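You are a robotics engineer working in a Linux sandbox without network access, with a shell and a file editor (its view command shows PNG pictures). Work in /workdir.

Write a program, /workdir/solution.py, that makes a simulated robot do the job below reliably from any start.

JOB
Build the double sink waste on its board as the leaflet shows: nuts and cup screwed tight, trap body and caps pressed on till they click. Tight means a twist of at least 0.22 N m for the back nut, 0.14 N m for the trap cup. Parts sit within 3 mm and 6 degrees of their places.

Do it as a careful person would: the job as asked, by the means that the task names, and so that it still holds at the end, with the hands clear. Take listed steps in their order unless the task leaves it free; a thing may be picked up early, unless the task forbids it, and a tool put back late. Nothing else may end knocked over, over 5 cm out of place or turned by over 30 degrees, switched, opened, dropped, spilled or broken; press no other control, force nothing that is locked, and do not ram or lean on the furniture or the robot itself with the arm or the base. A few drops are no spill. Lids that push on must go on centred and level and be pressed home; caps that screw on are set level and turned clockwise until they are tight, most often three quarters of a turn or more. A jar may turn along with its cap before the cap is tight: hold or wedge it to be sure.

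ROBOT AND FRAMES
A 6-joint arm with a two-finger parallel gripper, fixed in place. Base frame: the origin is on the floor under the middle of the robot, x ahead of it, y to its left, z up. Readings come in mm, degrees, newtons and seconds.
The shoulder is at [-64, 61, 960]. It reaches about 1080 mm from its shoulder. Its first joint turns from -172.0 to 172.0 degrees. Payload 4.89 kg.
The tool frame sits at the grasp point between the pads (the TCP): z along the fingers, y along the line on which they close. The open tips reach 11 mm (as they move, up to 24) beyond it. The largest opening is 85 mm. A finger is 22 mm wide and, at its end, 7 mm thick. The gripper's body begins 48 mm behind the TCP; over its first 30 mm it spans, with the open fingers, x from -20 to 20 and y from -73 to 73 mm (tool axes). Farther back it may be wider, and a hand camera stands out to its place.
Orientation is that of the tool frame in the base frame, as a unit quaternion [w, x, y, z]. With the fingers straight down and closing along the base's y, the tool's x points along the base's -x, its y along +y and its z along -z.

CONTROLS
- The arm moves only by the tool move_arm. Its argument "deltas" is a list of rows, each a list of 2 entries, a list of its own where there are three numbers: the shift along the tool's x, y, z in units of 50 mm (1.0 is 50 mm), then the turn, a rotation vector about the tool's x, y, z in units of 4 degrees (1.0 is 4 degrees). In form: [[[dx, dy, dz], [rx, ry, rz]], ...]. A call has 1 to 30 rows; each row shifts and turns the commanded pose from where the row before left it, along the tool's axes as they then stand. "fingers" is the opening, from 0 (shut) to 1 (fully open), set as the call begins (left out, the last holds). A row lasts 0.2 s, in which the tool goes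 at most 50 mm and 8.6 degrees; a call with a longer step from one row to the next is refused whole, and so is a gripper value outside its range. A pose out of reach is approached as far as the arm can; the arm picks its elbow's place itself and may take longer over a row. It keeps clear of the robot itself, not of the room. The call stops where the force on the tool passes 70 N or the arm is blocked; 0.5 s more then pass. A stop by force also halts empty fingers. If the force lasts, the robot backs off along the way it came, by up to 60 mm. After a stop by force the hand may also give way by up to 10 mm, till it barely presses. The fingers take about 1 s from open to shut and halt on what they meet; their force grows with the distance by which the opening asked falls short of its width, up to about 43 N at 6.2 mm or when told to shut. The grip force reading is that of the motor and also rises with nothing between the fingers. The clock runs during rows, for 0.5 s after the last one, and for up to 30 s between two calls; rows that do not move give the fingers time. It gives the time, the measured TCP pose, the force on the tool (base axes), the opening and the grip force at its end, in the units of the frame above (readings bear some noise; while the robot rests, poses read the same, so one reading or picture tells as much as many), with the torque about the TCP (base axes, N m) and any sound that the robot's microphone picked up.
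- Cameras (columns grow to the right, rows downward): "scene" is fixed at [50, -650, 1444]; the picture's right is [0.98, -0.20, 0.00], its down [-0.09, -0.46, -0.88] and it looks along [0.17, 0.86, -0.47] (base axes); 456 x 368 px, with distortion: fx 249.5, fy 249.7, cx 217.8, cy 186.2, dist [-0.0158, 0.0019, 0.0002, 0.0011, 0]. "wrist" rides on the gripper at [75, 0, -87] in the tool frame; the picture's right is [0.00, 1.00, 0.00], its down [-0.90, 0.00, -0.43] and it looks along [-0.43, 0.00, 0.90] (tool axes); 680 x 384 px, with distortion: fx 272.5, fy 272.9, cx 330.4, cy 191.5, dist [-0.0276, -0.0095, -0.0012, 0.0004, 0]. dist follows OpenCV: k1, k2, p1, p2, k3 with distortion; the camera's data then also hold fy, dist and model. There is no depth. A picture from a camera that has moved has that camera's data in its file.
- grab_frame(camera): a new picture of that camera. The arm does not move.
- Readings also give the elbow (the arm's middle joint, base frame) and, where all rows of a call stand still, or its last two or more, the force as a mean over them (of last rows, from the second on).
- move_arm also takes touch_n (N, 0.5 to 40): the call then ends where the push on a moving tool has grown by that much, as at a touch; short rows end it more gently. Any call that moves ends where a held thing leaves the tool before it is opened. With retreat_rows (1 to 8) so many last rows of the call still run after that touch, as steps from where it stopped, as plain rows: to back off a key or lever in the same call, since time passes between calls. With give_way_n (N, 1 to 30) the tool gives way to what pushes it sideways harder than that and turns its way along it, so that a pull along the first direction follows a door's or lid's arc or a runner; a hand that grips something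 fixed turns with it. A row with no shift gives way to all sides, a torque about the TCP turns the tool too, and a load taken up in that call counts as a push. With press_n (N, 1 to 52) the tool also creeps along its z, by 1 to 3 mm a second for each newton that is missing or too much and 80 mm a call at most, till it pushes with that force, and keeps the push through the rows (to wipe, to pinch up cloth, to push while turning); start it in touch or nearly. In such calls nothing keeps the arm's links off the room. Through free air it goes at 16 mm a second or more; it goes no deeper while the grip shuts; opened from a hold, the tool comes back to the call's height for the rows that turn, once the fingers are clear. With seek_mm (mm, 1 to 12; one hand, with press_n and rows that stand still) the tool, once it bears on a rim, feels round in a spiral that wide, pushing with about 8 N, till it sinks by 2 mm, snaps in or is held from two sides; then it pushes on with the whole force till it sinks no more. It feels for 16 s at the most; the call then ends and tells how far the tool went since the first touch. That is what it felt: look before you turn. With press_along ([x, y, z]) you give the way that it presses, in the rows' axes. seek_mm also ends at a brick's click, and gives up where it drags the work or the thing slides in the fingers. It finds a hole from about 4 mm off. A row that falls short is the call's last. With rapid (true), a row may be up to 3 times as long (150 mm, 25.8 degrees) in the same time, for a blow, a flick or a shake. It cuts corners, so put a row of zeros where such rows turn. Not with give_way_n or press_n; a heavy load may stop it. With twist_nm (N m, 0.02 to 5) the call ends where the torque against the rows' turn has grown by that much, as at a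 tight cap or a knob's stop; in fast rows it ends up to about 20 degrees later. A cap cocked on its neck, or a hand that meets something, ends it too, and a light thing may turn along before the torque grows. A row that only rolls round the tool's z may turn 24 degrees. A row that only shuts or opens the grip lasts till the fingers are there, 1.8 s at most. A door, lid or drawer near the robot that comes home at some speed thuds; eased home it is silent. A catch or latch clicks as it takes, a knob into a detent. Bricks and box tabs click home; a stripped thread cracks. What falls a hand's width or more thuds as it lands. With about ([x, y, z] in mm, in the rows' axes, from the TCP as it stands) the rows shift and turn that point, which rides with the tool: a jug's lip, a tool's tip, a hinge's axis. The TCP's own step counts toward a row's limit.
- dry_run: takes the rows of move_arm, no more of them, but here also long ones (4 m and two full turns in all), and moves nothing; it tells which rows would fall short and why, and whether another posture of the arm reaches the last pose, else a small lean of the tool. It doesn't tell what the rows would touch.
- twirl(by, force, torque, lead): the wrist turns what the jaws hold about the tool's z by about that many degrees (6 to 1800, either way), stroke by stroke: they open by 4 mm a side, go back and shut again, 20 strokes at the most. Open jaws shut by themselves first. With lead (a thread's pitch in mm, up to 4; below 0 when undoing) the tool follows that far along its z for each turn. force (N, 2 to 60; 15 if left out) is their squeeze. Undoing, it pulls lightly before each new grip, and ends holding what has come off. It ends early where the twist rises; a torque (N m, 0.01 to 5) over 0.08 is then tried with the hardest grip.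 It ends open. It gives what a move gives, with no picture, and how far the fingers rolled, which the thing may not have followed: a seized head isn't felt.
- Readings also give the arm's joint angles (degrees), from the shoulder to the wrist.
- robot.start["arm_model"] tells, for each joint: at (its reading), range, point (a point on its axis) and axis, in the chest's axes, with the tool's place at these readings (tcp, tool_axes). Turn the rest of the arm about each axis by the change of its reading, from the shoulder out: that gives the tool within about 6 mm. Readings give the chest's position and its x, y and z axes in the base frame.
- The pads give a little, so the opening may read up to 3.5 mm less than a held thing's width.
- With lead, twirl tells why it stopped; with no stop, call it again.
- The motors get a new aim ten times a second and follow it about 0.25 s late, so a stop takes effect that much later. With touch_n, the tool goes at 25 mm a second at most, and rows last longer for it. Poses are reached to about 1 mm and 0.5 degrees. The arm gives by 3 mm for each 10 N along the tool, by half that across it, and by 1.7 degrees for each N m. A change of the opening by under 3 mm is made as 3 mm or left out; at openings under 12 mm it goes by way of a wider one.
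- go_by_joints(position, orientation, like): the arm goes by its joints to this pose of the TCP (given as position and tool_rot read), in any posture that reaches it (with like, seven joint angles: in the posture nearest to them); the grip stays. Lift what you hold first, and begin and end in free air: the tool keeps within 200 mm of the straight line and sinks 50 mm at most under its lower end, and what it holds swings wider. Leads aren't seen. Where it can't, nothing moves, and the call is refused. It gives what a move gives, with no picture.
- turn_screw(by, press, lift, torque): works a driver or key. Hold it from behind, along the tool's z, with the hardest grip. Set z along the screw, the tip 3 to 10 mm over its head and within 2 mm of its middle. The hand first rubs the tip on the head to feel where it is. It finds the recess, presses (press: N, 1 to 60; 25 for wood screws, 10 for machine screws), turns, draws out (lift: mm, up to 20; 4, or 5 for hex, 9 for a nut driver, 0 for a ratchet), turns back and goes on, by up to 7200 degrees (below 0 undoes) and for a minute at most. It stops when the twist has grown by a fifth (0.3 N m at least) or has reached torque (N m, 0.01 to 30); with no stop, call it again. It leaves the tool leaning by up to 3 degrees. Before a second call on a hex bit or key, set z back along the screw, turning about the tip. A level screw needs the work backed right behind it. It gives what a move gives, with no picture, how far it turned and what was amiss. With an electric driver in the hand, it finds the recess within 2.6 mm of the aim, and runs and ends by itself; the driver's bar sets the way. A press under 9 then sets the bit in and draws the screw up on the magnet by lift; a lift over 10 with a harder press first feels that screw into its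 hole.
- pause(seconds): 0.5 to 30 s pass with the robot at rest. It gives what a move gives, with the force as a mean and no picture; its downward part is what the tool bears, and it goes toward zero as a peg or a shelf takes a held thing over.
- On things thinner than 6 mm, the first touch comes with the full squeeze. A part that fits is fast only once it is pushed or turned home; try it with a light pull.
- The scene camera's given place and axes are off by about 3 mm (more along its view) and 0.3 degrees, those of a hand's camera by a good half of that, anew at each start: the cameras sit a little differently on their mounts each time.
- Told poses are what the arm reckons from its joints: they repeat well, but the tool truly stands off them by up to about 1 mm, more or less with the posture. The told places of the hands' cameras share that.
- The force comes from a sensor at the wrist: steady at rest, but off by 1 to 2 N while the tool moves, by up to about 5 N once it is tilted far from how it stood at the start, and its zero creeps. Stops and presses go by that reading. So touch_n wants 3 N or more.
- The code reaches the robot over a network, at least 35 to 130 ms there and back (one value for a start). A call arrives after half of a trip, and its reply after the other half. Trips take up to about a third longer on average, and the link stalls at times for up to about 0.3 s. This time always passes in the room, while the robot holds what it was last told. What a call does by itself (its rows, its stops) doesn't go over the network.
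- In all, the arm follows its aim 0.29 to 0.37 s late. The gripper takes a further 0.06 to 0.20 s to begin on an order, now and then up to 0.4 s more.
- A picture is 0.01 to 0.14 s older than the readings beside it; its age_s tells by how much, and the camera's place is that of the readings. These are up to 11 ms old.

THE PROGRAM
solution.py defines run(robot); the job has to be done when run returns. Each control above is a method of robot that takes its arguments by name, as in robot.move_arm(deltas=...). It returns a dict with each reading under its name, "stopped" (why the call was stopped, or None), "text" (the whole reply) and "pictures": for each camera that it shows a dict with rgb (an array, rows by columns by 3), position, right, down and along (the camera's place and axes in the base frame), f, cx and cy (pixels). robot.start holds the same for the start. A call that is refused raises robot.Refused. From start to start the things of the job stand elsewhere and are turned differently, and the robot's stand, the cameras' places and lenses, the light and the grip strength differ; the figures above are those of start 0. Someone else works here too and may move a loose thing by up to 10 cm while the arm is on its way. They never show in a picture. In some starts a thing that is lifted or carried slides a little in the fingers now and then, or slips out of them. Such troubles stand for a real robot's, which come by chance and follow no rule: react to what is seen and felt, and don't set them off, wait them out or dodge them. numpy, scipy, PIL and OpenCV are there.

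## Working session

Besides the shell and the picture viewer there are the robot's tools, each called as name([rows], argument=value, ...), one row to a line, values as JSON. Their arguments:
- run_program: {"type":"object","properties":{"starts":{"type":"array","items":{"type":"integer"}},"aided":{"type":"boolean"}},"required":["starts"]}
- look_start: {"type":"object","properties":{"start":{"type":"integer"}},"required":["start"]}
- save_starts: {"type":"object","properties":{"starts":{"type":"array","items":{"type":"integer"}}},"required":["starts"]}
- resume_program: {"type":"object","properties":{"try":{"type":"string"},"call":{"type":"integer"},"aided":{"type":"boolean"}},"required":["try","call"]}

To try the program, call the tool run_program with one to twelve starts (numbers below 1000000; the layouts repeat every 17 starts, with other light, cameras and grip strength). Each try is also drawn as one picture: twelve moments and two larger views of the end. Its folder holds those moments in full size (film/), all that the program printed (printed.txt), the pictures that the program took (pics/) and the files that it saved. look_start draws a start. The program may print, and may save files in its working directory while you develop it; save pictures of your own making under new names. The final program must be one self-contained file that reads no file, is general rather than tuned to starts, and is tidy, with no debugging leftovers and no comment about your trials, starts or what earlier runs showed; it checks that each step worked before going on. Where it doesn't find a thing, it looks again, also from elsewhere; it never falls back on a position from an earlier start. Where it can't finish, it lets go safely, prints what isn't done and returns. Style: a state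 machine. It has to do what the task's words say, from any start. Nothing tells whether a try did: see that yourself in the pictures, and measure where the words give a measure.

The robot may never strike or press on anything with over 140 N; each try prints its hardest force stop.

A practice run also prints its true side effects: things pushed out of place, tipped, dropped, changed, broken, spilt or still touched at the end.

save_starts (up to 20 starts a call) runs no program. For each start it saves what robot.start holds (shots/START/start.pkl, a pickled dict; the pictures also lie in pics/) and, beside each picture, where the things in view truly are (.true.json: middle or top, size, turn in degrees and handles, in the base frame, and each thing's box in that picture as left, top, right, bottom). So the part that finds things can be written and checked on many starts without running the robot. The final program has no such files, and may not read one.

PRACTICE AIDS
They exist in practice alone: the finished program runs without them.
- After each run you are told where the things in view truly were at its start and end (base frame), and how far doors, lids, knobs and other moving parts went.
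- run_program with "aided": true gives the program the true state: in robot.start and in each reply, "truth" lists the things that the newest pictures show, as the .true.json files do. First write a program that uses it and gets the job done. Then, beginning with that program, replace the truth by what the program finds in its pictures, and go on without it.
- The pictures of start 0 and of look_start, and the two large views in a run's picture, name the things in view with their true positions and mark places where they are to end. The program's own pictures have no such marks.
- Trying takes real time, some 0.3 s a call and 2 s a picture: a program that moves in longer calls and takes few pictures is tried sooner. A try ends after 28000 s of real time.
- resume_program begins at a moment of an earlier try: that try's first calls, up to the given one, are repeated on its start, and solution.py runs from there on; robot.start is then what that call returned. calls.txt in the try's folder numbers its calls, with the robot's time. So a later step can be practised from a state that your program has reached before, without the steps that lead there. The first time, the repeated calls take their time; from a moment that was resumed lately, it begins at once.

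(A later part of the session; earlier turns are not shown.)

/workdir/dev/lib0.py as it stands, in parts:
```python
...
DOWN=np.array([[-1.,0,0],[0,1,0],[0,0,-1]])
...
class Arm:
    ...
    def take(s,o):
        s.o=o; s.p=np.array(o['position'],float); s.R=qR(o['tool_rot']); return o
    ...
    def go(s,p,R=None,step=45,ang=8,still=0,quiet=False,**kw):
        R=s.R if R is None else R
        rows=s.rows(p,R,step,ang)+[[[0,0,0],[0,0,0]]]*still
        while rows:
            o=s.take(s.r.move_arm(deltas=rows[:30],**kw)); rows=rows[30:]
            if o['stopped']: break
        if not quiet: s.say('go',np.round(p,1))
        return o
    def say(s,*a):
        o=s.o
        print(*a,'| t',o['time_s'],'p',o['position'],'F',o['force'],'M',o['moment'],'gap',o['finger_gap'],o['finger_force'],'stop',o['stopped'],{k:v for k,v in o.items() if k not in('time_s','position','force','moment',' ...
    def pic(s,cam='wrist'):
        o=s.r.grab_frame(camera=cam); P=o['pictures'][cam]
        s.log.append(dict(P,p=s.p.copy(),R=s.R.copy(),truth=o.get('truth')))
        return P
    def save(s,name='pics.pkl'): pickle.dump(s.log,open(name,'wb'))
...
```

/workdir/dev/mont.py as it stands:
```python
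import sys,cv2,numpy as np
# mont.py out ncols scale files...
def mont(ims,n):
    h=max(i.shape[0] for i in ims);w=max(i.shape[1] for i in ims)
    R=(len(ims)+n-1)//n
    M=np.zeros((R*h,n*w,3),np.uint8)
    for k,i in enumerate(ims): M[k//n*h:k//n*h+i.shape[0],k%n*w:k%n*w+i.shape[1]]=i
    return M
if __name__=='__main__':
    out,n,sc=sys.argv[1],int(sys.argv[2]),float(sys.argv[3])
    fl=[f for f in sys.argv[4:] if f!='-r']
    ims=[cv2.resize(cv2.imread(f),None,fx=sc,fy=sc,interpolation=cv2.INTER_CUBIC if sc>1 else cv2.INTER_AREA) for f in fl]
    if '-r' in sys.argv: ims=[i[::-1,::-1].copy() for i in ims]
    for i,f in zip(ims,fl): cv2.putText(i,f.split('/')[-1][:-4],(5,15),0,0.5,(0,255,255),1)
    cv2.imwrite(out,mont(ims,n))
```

run_program(starts=[2], aided=true)

```text
start 2: the program ran to its end; ended at 42 s after 34 calls; force stops 0; side effects: none; picture: runs/004_start2/film.png
truly, at the start (base frame, mm): twin pipe middle [769.0, 387.0, 766.0], turned -85.0 degrees; gasket middle [553.0, 630.0, 724.0], turned -88.0 degrees; seal ring middle [569.0, 547.0, 724.0], turned -173.0 degrees; gasket middle [553.0, -62.0, 724.0], turned -94.0 degrees; seal ring middle [572.0, 93.0, 724.0], turned -67.0 degrees; dip tube middle [786.0, -50.0, 743.0], turned 33.0 degrees; back nut middle [512.0, 464.0, 727.0], turned 163.0 degrees; blanking cap middle [560.0, 312.0, 729.0], turned 20.0 degrees; back nut middle [531.0, 211.0, 727.0], turned -86.0 degrees; blanking cap middle [533.0, 385.0, 729.0], turned -99.0 degrees; trap body middle [754.0, 635.0, 754.0], turned -121.0 degrees; trap cup middle [669.0, -79.0, 744.0], turned -149.0 degrees; leaflet middle [924.0, 213.0, 853.0], turned -89.0 degrees
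truly, at the end (base frame, mm): twin pipe middle [769.0, 387.0, 766.0], turned -85.0 degrees; gasket middle [553.0, 630.0, 724.0], turned -88.0 degrees; seal ring middle [569.0, 547.0, 724.0], turned -173.0 degrees; gasket middle [553.0, -62.0, 724.0], turned -94.0 degrees; seal ring middle [572.0, 93.0, 724.0], turned -67.0 degrees; dip tube middle [786.0, -50.0, 743.0], turned 33.0 degrees; back nut middle [512.0, 464.0, 727.0], turned 163.0 degrees; blanking cap middle [560.0, 312.0, 729.0], turned 20.0 degrees; back nut middle [531.0, 211.0, 727.0], turned -86.0 degrees; trap body middle [754.0, 635.0, 754.0], turned -121.0 degrees; trap cup middle [669.0, -79.0, 744.0], turned -149.0 degrees; leaflet middle [924.0, 213.0, 853.0], turned -89.0 degrees
nts allow a turn about the tool's z of": [150.0, -190.0]}
go [810.7 635.  837.7] | t 16.9 p [805.7, 390.2, 900.4] F [0.1, -0.2, 0.1] M [0.02, 0.0, -0.03] gap 85.2 0.0 stop None {'out of reach, approached as far as the arm can': 'row 1 (row 1: joint 3 at its end (1 is at the shoulder); short by 39.0 mm and 2.0 degrees)', "joints allow a turn about the tool's z of": [150.0, -190.0]}
go [732.3 627.1 835.8] | t 19.8 p [731.5, 627.5, 837.5] F [0.5, -1.2, -1.0] M [0.18, 0.01, 0.06] gap 85.2 0.0 stop None {'mean force': [0.88, -0.84, -0.23], "joints allow a turn about the tool's z of": [160.0, -190.0]}
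go [742.4 615.  835.8] | t 22.2 p [742.5, 615.0, 835.8] F [0.2, -0.8, -1.6] M [0.23, 0.01, 0.01] gap 85.2 0.0 stop None {'mean force': [0.19, -0.66, -1.35], "joints allow a turn about the tool's z of": [200.0, -150.0]}
go [614.  590.  782.9] | t 25.8 p [614.5, 590.5, 783.0] F [0.0, 0.2, 0.5] M [-0.04, -0.03, 0.02] gap 85.2 0.0 stop None {'mean force': [-0.48, 0.08, 0.52], "joints allow a turn about the tool's z of": [140.0, -200.0]}
go [550.4 590.  803.6] | t 28.6 p [550.4, 590.0, 804.1] F [0.4, -0.5, -0.5] M [0.06, 0.05, 0.01] gap 85.2 0.0 stop None {'mean force': [0.64, -0.96, 0.08], "joints allow a turn about the tool's z of": [130.0, -210.0]}
go [510.4 430.  803.6] | t 30.7 p [509.3, 430.0, 804.1] F [0.4, 0.0, -0.3] M [0.01, 0.08, -0.04] gap 85.2 0.1 stop None {'mean force': [-0.05, -1.06, -0.12], "joints allow a turn about the tool's z of": [140.0, -210.0]}
go [574.  430.  782.9] | t 33.5 p [574.3, 429.7, 782.9] F [0.2, 0.2, 0.5] M [-0.05, 0.0, 0.01] gap 85.2 0.0 stop None {'mean force': [-0.44, 0.19, 0.57], "joints allow a turn about the tool's z of": [150.0, -190.0]}
go [574.3 429.7 862.9] | t 34.9 p [574.1, 429.7, 862.9] F [-0.2, 0.0, -0.1] M [-0.02, -0.02, -0.01] gap 85.2 0.1 stop None {"joints allow a turn about the tool's z of": [150.0, -190.0]}
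go [652.6 -79.  822.5] | t 38.5 p [652.7, -79.1, 821.3] F [0.2, -0.7, -0.1] M [0.09, 0.07, 0.01] gap 85.2 0.0 stop None {'mean force': [0.63, -1.17, 0.13], "joints allow a turn about the tool's z of": [190.0, -150.0]}
go [652.7 -79.1 881.3] | t 39.9 p [652.7, -78.7, 881.8] F [0.2, -0.9, -0.3] M [0.12, 0.04, 0.02] gap 85.2 0.1 stop None {"joints allow a turn about the tool's z of": [190.0, -150.0]}
go [779.5 -50.  841. ] | t 41.9 p [779.9, -50.4, 840.6] F [0.2, -0.7, -0.3] M [0.07, 0.04, 0.01] gap 85.2 0.0 stop None {'mean force': [0.91, -0.43, -0.63], "joints allow a turn about the tool's z of": [190.0, -160.0]}
```

```bash
cd /workdir && cut -c1-330 runs/004_start2/printed.txt | head -8; python3 dev/mont.py dev/m.png 2 1.4 -r $(ls runs/004_start2/pics/*wrist.png | sed -n 2,9p);  python3 dev/mont.py dev/m2.png 2 1.4 -r $(ls runs/004_start2/pics/*wrist.png | sed -n 10,17p)
```

```text
go [668.4 260.  929.4] | t 2.2 p [668.6, 260.1, 929.2] F [0.0, 0.1, 0.4] M [-0.03, -0.05, 0.01] gap 85.2 0.1 stop None {'mean force': [0.11, 0.4, 0.34], "joints allow a turn about the tool's z of": [160.0, -180.0]}
go [696.7 155.  837.7] | t 4.4 p [695.9, 155.0, 838.2] F [0.2, 0.1, 0.2] M [-0.04, -0.01, 0.02] gap 85.2 0.0 stop None {'mean force': [0.39, -0.35, -0.12], "joints allow a turn about the tool's z of": [170.0, -170.0]}
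go [637.3 155.  839.2] | t 7.0 p [637.8, 154.6, 838.8] F [0.4, -0.6, -0.1] M [0.11, 0.08, 0.0] gap 85.2 0.0 stop None {'mean force': [0.29, -0.84, 0.43], "joints allow a turn about the tool's z of": [170.0, -170.0]}
go [599.2 155.  837.5] | t 8.9 p [599.4, 155.4, 838.2] F [0.5, -0.9, -0.5] M [0.12, 0.06, 0.03] gap 85.2 0.1 stop None {'mean force': [-0.06, -1.17, 0.53], "joints allow a turn about the tool's z of": [170.0, -170.0]}
go [599.2 375.  837.5] | t 11.3 p [598.2, 375.0, 837.6] F [0.3, -1.6, -0.8] M [0.18, 0.0, 0.09] gap 85.2 0.1 stop None {'mean force': [0.74, -0.79, -0.91], "joints allow a turn about the tool's z of": [150.0, -190.0]}
go [712.3 387.  920.4] | t 13.5 p [712.5, 386.7, 920.4] F [0.1, -0.5, -0.5] M [0.08, 0.03, -0.02] gap 85.2 0.1 stop None {'mean force': [0.34, -0.49, -0.61], "joints allow a turn about the tool's z of": [150.0, -190.0]}
go [829.8 387.  897.5] | t 15.7 p [807.5, 387.3, 901.4] F [0.1, -0.1, 0.0] M [0.0, 0.03, 0.0] gap 85.2 0.1 stop None {'out of reach, approached as far as the arm can': 'row 6 (row 6: joint 3 at its end (1 is at the shoulder); short by 6.0 mm and 2.0 degrees)', "joints allow a turn about the tool's z of": [150.0, -190.0]}
go [810.7 635.  837.7] | t 16.9 p [805.7, 390.2, 900.4] F [0.1, -0.2, 0.1] M [0.02, 0.0, -0.03] gap 85.2 0.0 stop None {'out of reach, approached as far as the arm can': 'row 1 (row 1: joint 3 at its end (1 is at the shoulder); short by 39.0 mm and 2.0 degrees)', "joints allow a turn about the tool's z of": [150.0, -190.0]}
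```

View /workdir/dev/m.png

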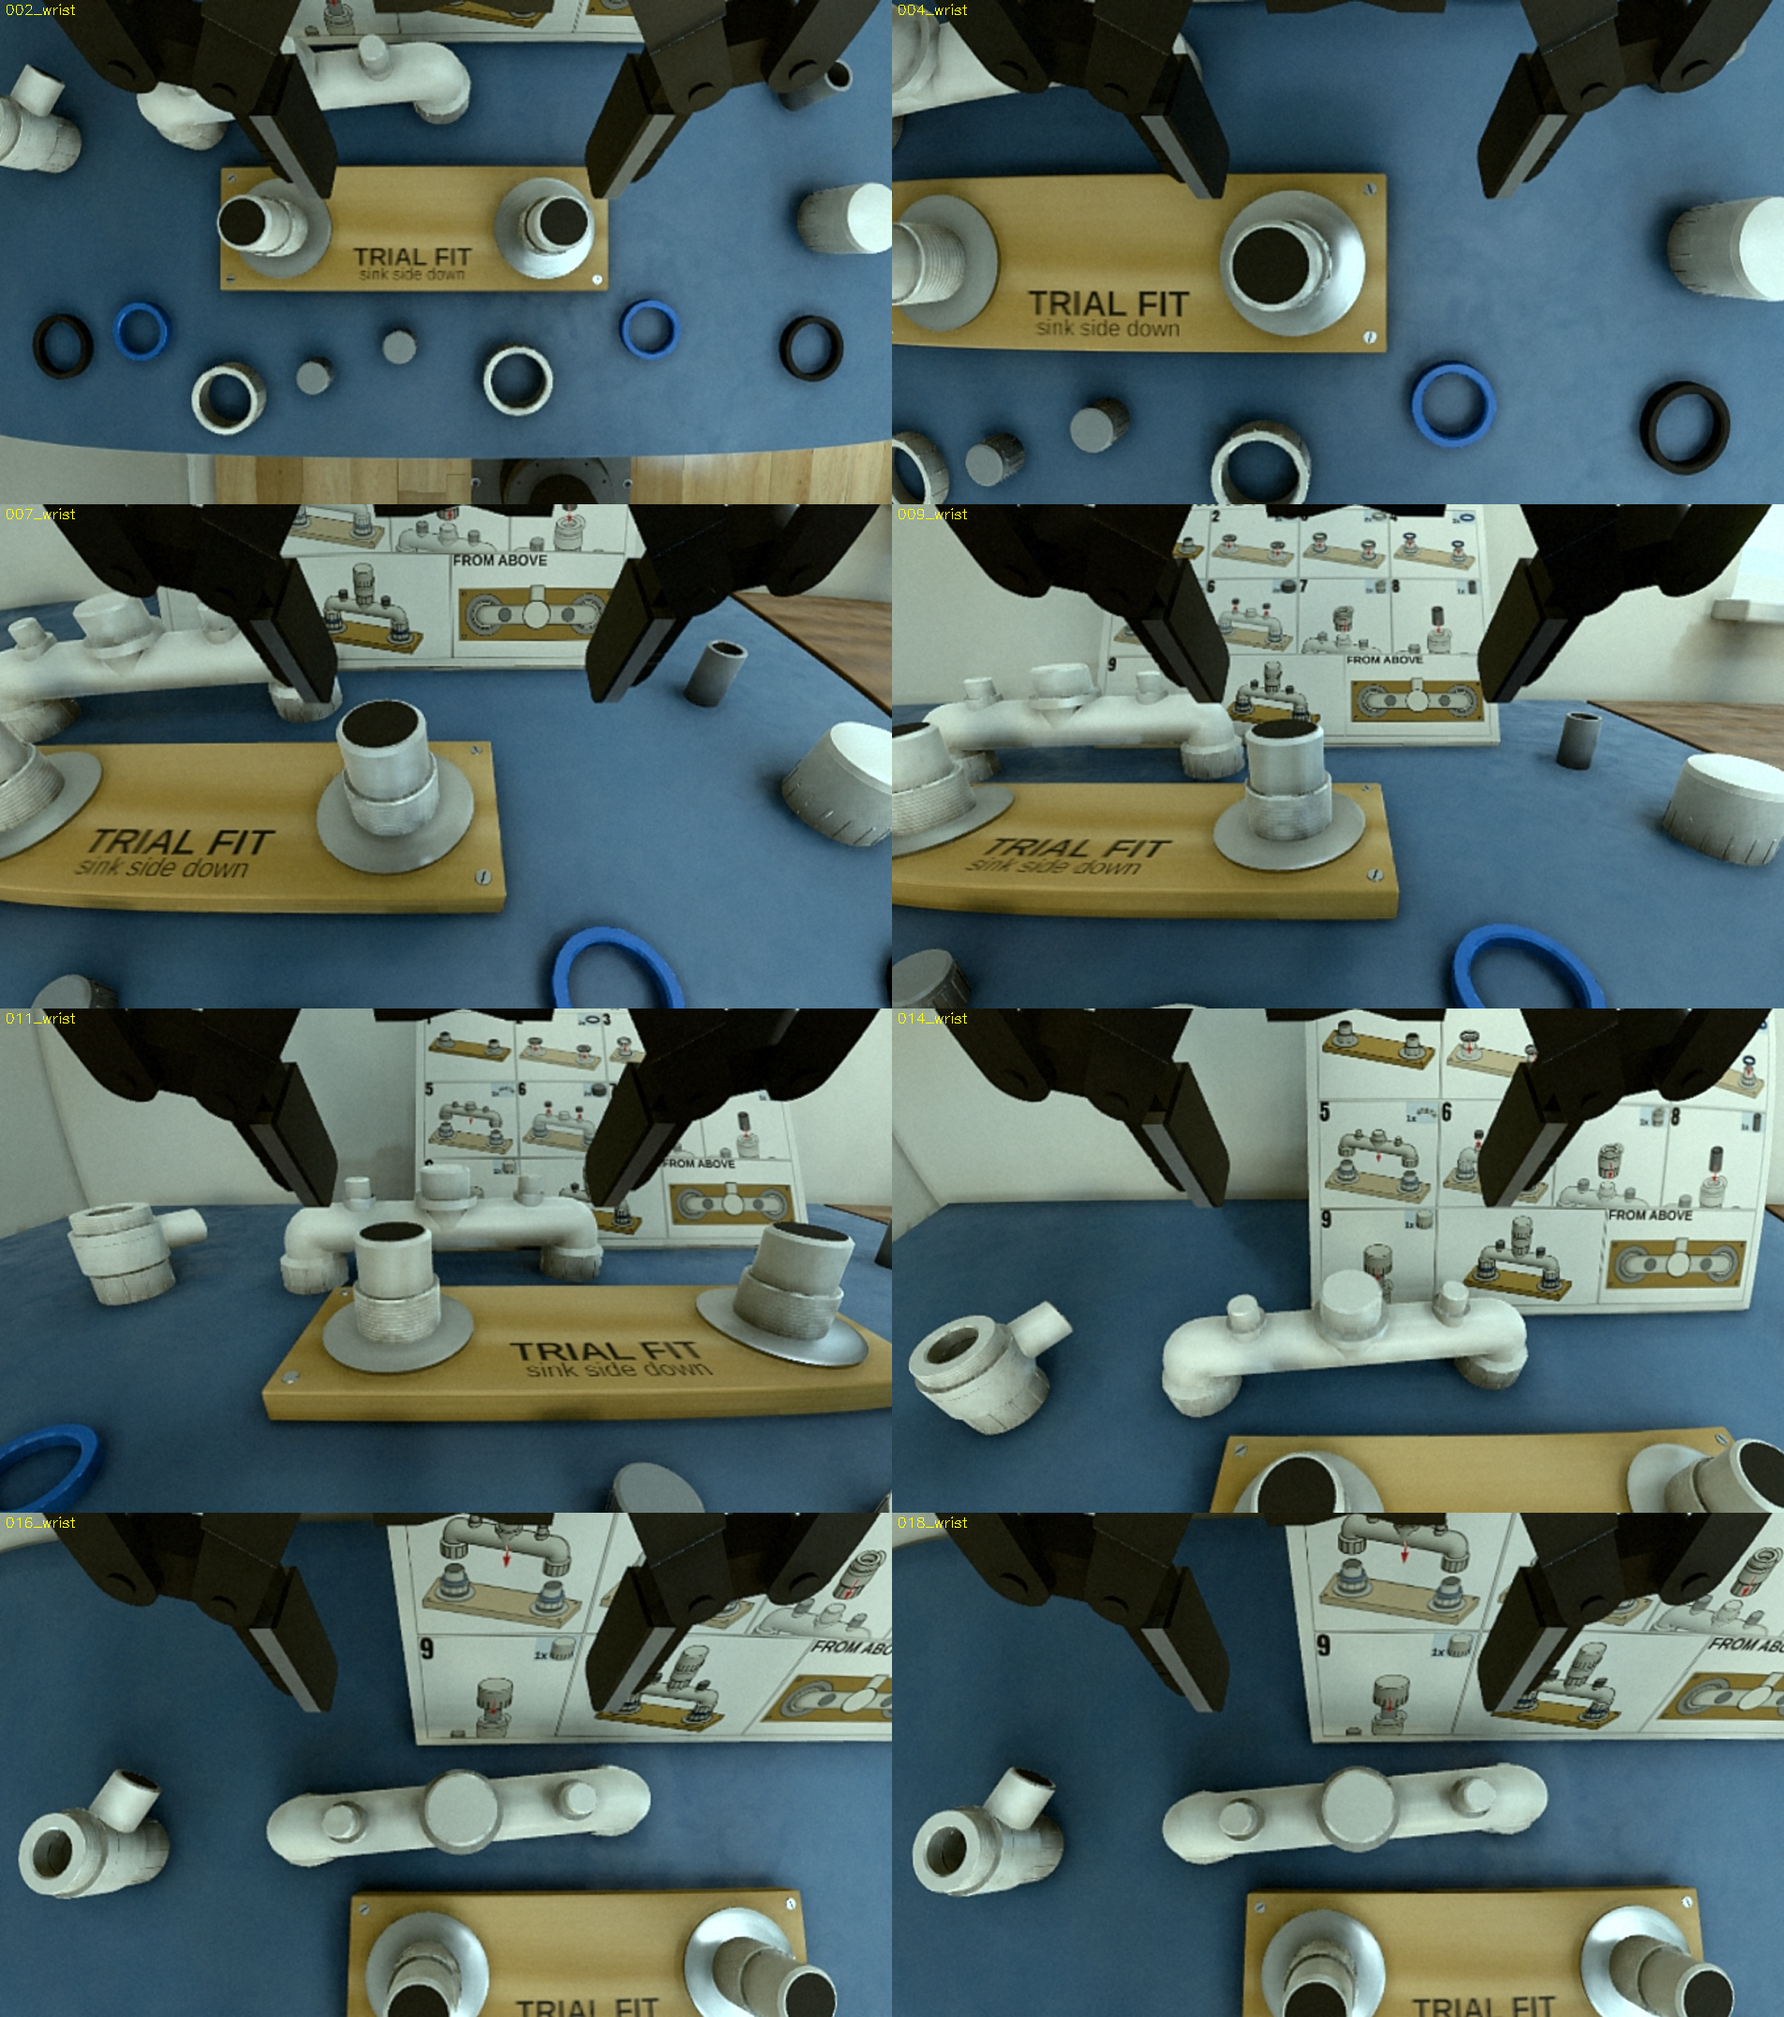

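View /workdir/dev/m2.png

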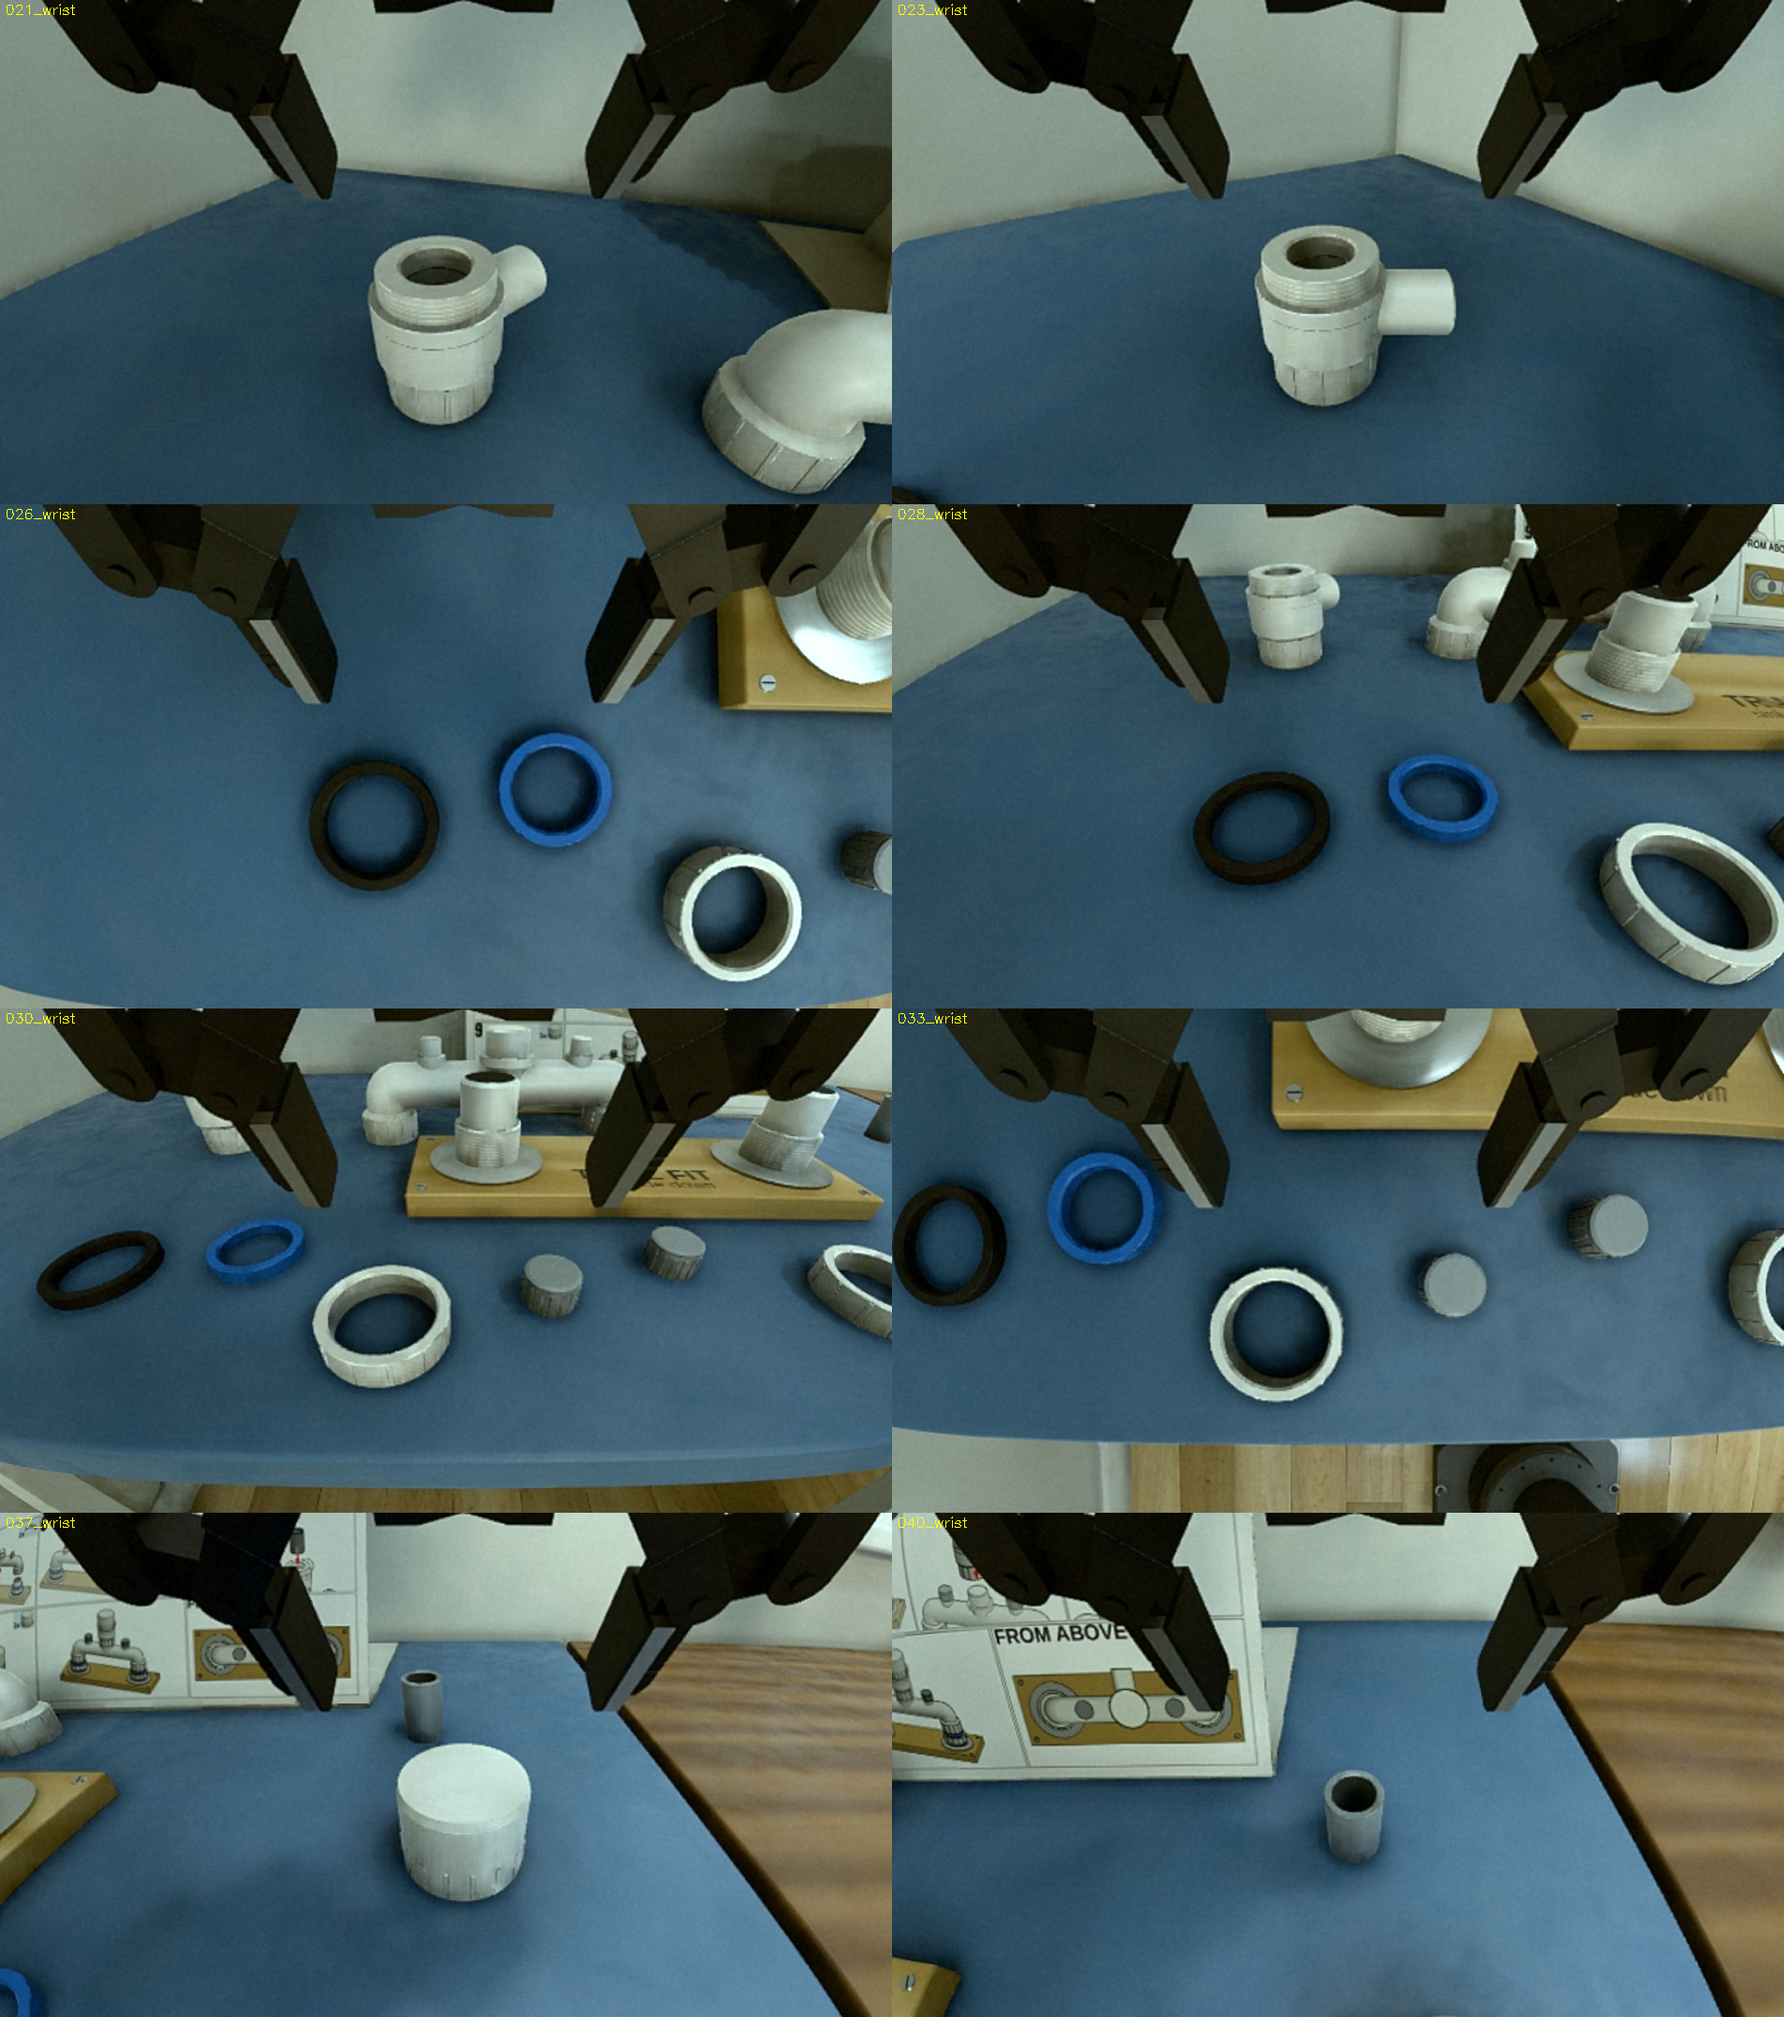

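```bash
cd /workdir && cat > dev/geo.py <<'E'
import numpy as np, cv2, pickle
def proj(P,X):
    X=np.asarray(X,float); d=X-P['position']
    z=d@P['along']; x=d@P['right']/z; y=d@P['down']/z
    k1,k2,p1,p2,k3=P['dist']; r2=x*x+y*y; g=1+r2*(k1+r2*(k2+r2*k3))
    xd=x*g+2*p1*x*y+p2*(r2+2*x*x); yd=y*g+p1*(r2+2*y*y)+2*p2*x*y
    return np.stack([P['f']*xd+P['cx'],P['fy']*yd+P['cy']],-1)
def rays(P,uv):
    uv=np.asarray(uv,float); xd=(uv[...,0]-P['cx'])/P['f']; yd=(uv[...,1]-P['cy'])/P['fy']
    k1,k2,p1,p2,k3=P['dist']; x,y=xd.copy(),yd.copy()
    for _ in range(15):
        r2=x*x+y*y; g=1+r2*(k1+r2*(k2+r2*k3))
        x,y=(xd-2*p1*x*y-p2*(r2+2*x*x))/g,(yd-p1*(r2+2*y*y)-2*p2*x*y)/g
    return x[...,None]*P['right']+y[...,None]*P['down']+P['along']
def onz(P,uv,z):
    r=rays(P,uv); return P['position']+r*((z-P['position'][2])/r[...,2])[...,None]
def plane(P,o,eu,ev,ur,vr,s):
    u=np.arange(ur[0],ur[1],1/s); v=np.arange(vr[1],vr[0],-1/s)
    U,V=np.meshgrid(u,v); X=np.array(o,float)+U[...,None]*np.array(eu)+V[...,None]*np.array(ev)
    m=proj(P,X).astype(np.float32)
    im=cv2.remap(P['rgb'],m[...,0],m[...,1],cv2.INTER_CUBIC)[...,::-1].copy()
    return im,(lambda a,b:(int(round((a-ur[0])*s)),int(round((vr[1]-b)*s))))
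def side(P,c,ur=(-45,45),vr=(715,815),s=6,eu=None):
    d=np.array([c[0],c[1],0])-P['position']; d[2]=0; d/=np.linalg.norm(d)
    eu=np.array([d[1],-d[0],0]) if eu is None else np.array(eu)
    im,f=plane(P,[c[0],c[1],0],eu,[0,0,1],ur,vr,s)
    im=cv2.convertScaleAbs(im,alpha=1.2); g=im.copy()
    for a in range(-200,200,10): cv2.line(g,f(a,vr[0]),f(a,vr[1]),(0,0,255) if a else (0,255,0),1)
    for b in range(700,1000,10):
        cv2.line(g,f(ur[0],b),f(ur[1],b),(0,0,255),1)
    im=cv2.addWeighted(im,.7,g,.3,0)
    for b in range(700,1000,10): cv2.putText(im,str(b),f(ur[0],b),0,.4,(0,255,255),1)
    return im
E
cat > dev/t1.py <<'E'
import sys; sys.path.insert(0,'dev')
from geo import *
from scipy.optimize import least_squares
L=pickle.load(open('runs/004_start2/pics.pkl','rb'))
for P in L[:1]:
    print('cam in tool',P['R'].T@(P['position']-P['p']),P['R'].T@P['along'],P['R'].T@P['right'])
def disc(P,X):
    uv=proj(P,X); g=P['rgb'].astype(np.float32).mean(2)
    gg=cv2.resize(g,None,fx=4,fy=4,interpolation=cv2.INTER_CUBIC)
    m=(gg<80).astype(np.uint8); n,lab=cv2.connectedComponents(m)
    l=lab[int(uv[1]*4+1.5),int(uv[0]*4+1.5)]
    assert l>0
    c=max(cv2.findContours((lab==l).astype(np.uint8),cv2.RETR_EXTERNAL,cv2.CHAIN_APPROX_NONE)[0],key=len)[:,0]
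    return (c-1.5)/4
for W,idx in (((635,148,792),(0,1,2,3,4)),((635,368,792),(0,4,12))):
  for z in (792,):
    obs=[]
    for i in idx:
        try: c=disc(L[i],W); obs.append((L[i],c)); print(i,len(c),onz(L[i],c,z).mean(0))
        except Exception as e: print(i,'no')
    def f(x): return np.concatenate([np.linalg.norm(onz(P,c,x[2])[:,:2]-x[:2],axis=1)-x[3] for P,c in obs])
    r=least_squares(f,[*W,15],loss='soft_l1'); print(r.x,np.std(r.fun))
E
python3 dev/t1.py
```

```text
cam in tool [ 75.46906887   0.30939454 -87.4613853 ] [-4.30247007e-01 -5.48203900e-04  9.02739754e-01] [0.00104228 1.00000455 0.00118768]
0 no
1 no
2 no
3 no
4 13792 [554.13619477 388.58381341 792.        ]
[577.61468743 236.37561195 852.97211131 122.32198289] 6.111337364282257
0 no
4 2485 [630.35804316 321.15094942 792.        ]
12 no
[368.35694458 358.54439018 853.1        116.90698   ] 6.634729258188821e-11
```

```bash
cd /workdir && cat > dev/t1.py <<'E'
import sys; sys.path.insert(0,'dev')
from geo import *
from scipy.optimize import least_squares
L=pickle.load(open('runs/004_start2/pics.pkl','rb'))
def un(u,v,k):  # montage coords -> raw pixel
    s=1808/1904*1.4; return np.array([679-(u-904*(k%2))/s,383-(v-511*(k//2%4))/s])
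def disc(P,uv):
    g=P['rgb'].astype(np.float32).mean(2)
    gg=cv2.resize(g,None,fx=4,fy=4,interpolation=cv2.INTER_CUBIC)
    m=(gg<75).astype(np.uint8); n,lab=cv2.connectedComponents(m)
    l=lab[int(uv[1]*4+1.5),int(uv[0]*4+1.5)]
    assert l>0
    c=max(cv2.findContours((lab==l).astype(np.uint8),cv2.RETR_EXTERNAL,cv2.CHAIN_APPROX_NONE)[0],key=len)[:,0]
    return (c-1.5)/4
for pts in ([(0,572,222),(1,1287,268),(2,386,733),(3,1300,738),(4,824,1248)],[(0,247,222),(4,400,1248)]):
    obs=[(L[i],disc(L[i],un(u,v,i))) for i,u,v in pts]
    print([len(c) for _,c in obs])
    W=onz(obs[0][0],obs[0][1],790).mean(0)
    def f(x): return np.concatenate([np.linalg.norm(onz(P,c,x[2])[:,:2]-x[:2],axis=1)-x[3] for P,c in obs])
    r=least_squares(f,[*W,15],loss='soft_l1'); print(r.x,np.std(r.fun))
    for P,c in obs: print('   ',onz(P,c,r.x[2]).mean(0))
    if pts[0][1]==572: WA=r.x
ims=[side(L[3],WA),side(L[9],[754,635],ur=(-40,70),vr=(715,815)),side(L[14],[669,-79],ur=(-40,40))]
cv2.imwrite('dev/m.png',np.hstack(ims))
E
python3 dev/t1.py
```

```text
[405, 661, 544, 838, 538]
[659.79630506 188.9500334  797.56266924  16.43158305] 7.274038049830578
    [659.99612435 188.19744934 797.56266924]
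    [660.11284017 188.71595784 797.56266924]
    [658.249345   188.94007011 797.56266924]
    [671.2826663  194.67109598 797.56266924]
    [661.05264706 189.91922011 797.56266924]
[400, 406]
[659.4418348  409.22538603 796.87801287  15.92529704] 0.2943806433259655
    [659.48148006 408.95489814 796.87801287]
    [658.92009882 409.59788541 796.87801287]
```

View /workdir/dev/m.png

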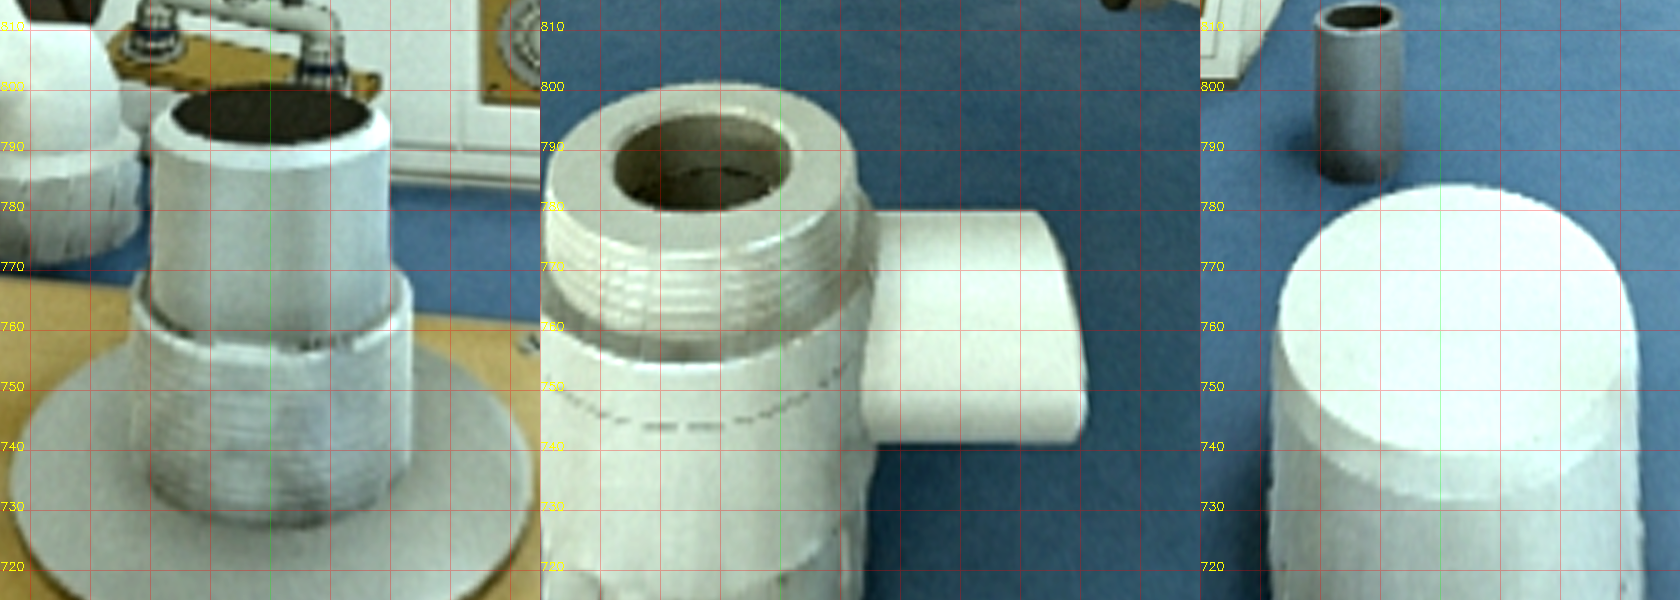

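```bash
cd /workdir && cat >> dev/lib0.py <<'E'
Z=[[0,0,0],[0,0,0]]
def still(a,n=3,tag='still',**kw):
    a.take(a.r.move_arm(deltas=[Z]*n,**kw)); a.say(tag,kw)
def yaw_of(a): return np.degrees(np.arctan2(-a.R[1,0],-a.R[0,0]))
def tilt_of(a): return np.round(np.degrees(a.R[:2,2]),2)
E
sed -i "s/'tool_rot','joint angles'/'tool_rot',\"joints allow a turn about the tool's z of\",'joint angles'/" dev/lib0.py
cat dev/lib0.py > solution.py; cat >> solution.py <<'E'
def run(robot):
    a=Arm(robot)
    a.go([480,60,800],DOWN,fingers=58/85); print(tilt_of(a))
    still(a);print(tilt_of(a)); still(a);print(tilt_of(a))
    a.take(robot.pause(seconds=1)); a.say('pause')
    for k in range(4):
        a.go([480,60,800],DOWN); print(tilt_of(a),yaw_of(a))
    for k in range(3):
        a.go(a.p+[0.5,0,0],DOWN); print(tilt_of(a),yaw_of(a))
    for w in (85,70,58,40,27):
        a.go([480,60,752],DOWN,fingers=w/85,still=4)
        a.go([480,60,725],DOWN,step=2,touch_n=3)
        still(a)
    a.go([480,60,800],DOWN,fingers=1)
    a.go([553,-62,800],DOWN,fingers=70/85); a.pic()
    a.go([553,-62,742],DOWN,step=20); a.go([553,-62,742],DOWN); a.pic()
    for w in (62,59,56,53,50):
        still(a,5,fingers=w/85); a.pic()
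    a.go([553,-62,800],DOWN,step=20); a.pic()
    a.save()
E
```

```text
(no output)
```

run_program(starts=[2], aided=true)

```text
start 2: the program ran to its end; ended at 61 s after 44 calls; force stops 0; side effects: none; picture: runs/005_start2/film.png
truly, at the start (base frame, mm): twin pipe middle [769.0, 387.0, 766.0], turned -85.0 degrees; gasket middle [553.0, 630.0, 724.0], turned -88.0 degrees; seal ring middle [569.0, 547.0, 724.0], turned -173.0 degrees; gasket middle [553.0, -62.0, 724.0], turned -94.0 degrees; seal ring middle [572.0, 93.0, 724.0], turned -67.0 degrees; dip tube middle [786.0, -50.0, 743.0], turned 33.0 degrees; back nut middle [512.0, 464.0, 727.0], turned 163.0 degrees; blanking cap middle [560.0, 312.0, 729.0], turned 20.0 degrees; back nut middle [531.0, 211.0, 727.0], turned -86.0 degrees; blanking cap middle [533.0, 385.0, 729.0], turned -99.0 degrees; trap body middle [754.0, 635.0, 754.0], turned -121.0 degrees; trap cup middle [669.0, -79.0, 744.0], turned -149.0 degrees; leaflet middle [924.0, 213.0, 853.0], turned -89.0 degrees
truly, at the end (base frame, mm): twin pipe middle [769.0, 387.0, 766.0], turned -85.0 degrees; gasket middle [553.0, -107.0, 724.0], turned -93.0 degrees; seal ring middle [572.0, 93.0, 724.0], turned -67.0 degrees; dip tube middle [786.0, -50.0, 743.0], turned 33.0 degrees; back nut middle [512.0, 464.0, 727.0], turned 163.0 degrees; back nut middle [531.0, 211.0, 727.0], turned -86.0 degrees; trap cup middle [669.0, -79.0, 744.0], turned -149.0 degrees
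nded pose now lies on the row's line, as far along as the tool got {'stopped in row 7': "the force on the tool changed by as much as was asked; the commanded pose now lies on the row's line, as far along as the tool got"}
still {} | t 37.6 p [480.2, 59.3, 743.0] F [0.1, -0.5, 0.4] M [0.06, 0.03, 0.03] gap 40.4 0.1 stop None {'mean force': [0.35, -0.31, 0.33]}
go [480  60 752] | t 39.4 p [479.4, 60.5, 751.9] F [0.3, 0.0, -0.5] M [0.0, 0.04, -0.02] gap 27.1 0.0 stop None {'mean force': [0.04, 0.0, -0.43]}
go [480  60 725] | t 41.4 p [479.3, 60.3, 744.1] F [0.1, -0.2, 1.0] M [0.03, 0.03, 0.0] gap 27.1 0.0 stop stopped in row 6: the force on the tool changed by as much as was asked; the commanded pose now lies on the row's line, as far along as the tool got {'stopped in row 6': "the force on the tool changed by as much as was asked; the commanded pose now lies on the row's line, as far along as the tool got"}
still {} | t 42.8 p [479.3, 60.3, 744.1] F [0.3, -0.2, 0.3] M [0.03, 0.04, 0.0] gap 27.1 0.0 stop None {'mean force': [0.37, -0.23, 0.38]}
go [480  60 800] | t 44.7 p [480.3, 60.2, 800.4] F [0.2, -0.1, -0.3] M [0.02, 0.05, -0.03] gap 85.2 0.1 stop None {}
go [553 -62 800] | t 46.5 p [553.0, -62.3, 799.5] F [0.2, 0.1, -0.2] M [-0.02, 0.05, -0.01] gap 70.3 0.1 stop None {}
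go [553 -62 742] | t 48.1 p [552.6, -62.7, 742.4] F [0.0, -0.1, 0.2] M [0.02, 0.01, 0.02] gap 70.3 0.1 stop None {}
go [553 -62 742] | t 49.1 p [553.5, -61.3, 741.5] F [0.2, -0.3, 0.2] M [0.04, 0.04, -0.01] gap 70.3 0.2 stop None {}
still {'fingers': 0.7294117647058823} | t 51.5 p [553.4, -61.3, 741.5] F [0.0, -0.1, -0.1] M [0.03, 0.0, -0.01] gap 62.4 0.1 stop None {'mean force': [0.24, -0.17, -0.14]}
still {'fingers': 0.6941176470588235} | t 53.5 p [553.4, -61.3, 741.4] F [0.2, -0.3, 0.0] M [0.05, 0.04, -0.01] gap 59.2 0.0 stop None {'mean force': [0.16, -0.18, -0.01]}
still {'fingers': 0.6588235294117647} | t 55.5 p [553.5, -61.3, 741.5] F [0.0, -0.3, -0.4] M [0.05, 0.0, -0.01] gap 56.4 0.0 stop None {'mean force': [0.1, -0.13, -0.02]}
still {'fingers': 0.6235294117647059} | t 57.4 p [553.4, -61.3, 741.4] F [0.0, 0.0, -0.1] M [0.01, -0.01, 0.0] gap 53.2 0.0 stop None {'mean force': [0.11, -0.17, -0.07]}
still {'fingers': 0.5882352941176471} | t 59.4 p [553.5, -61.4, 741.6] F [0.2, -0.2, 0.4] M [0.03, 0.02, -0.01] gap 50.4 0.1 stop None {'mean force': [0.16, -0.22, 0.2]}
go [553 -62 800] | t 61.0 p [552.9, -61.8, 800.1] F [0.7, 0.4, -0.3] M [-0.06, 0.12, -0.02] gap 50.4 0.1 stop None {}
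```

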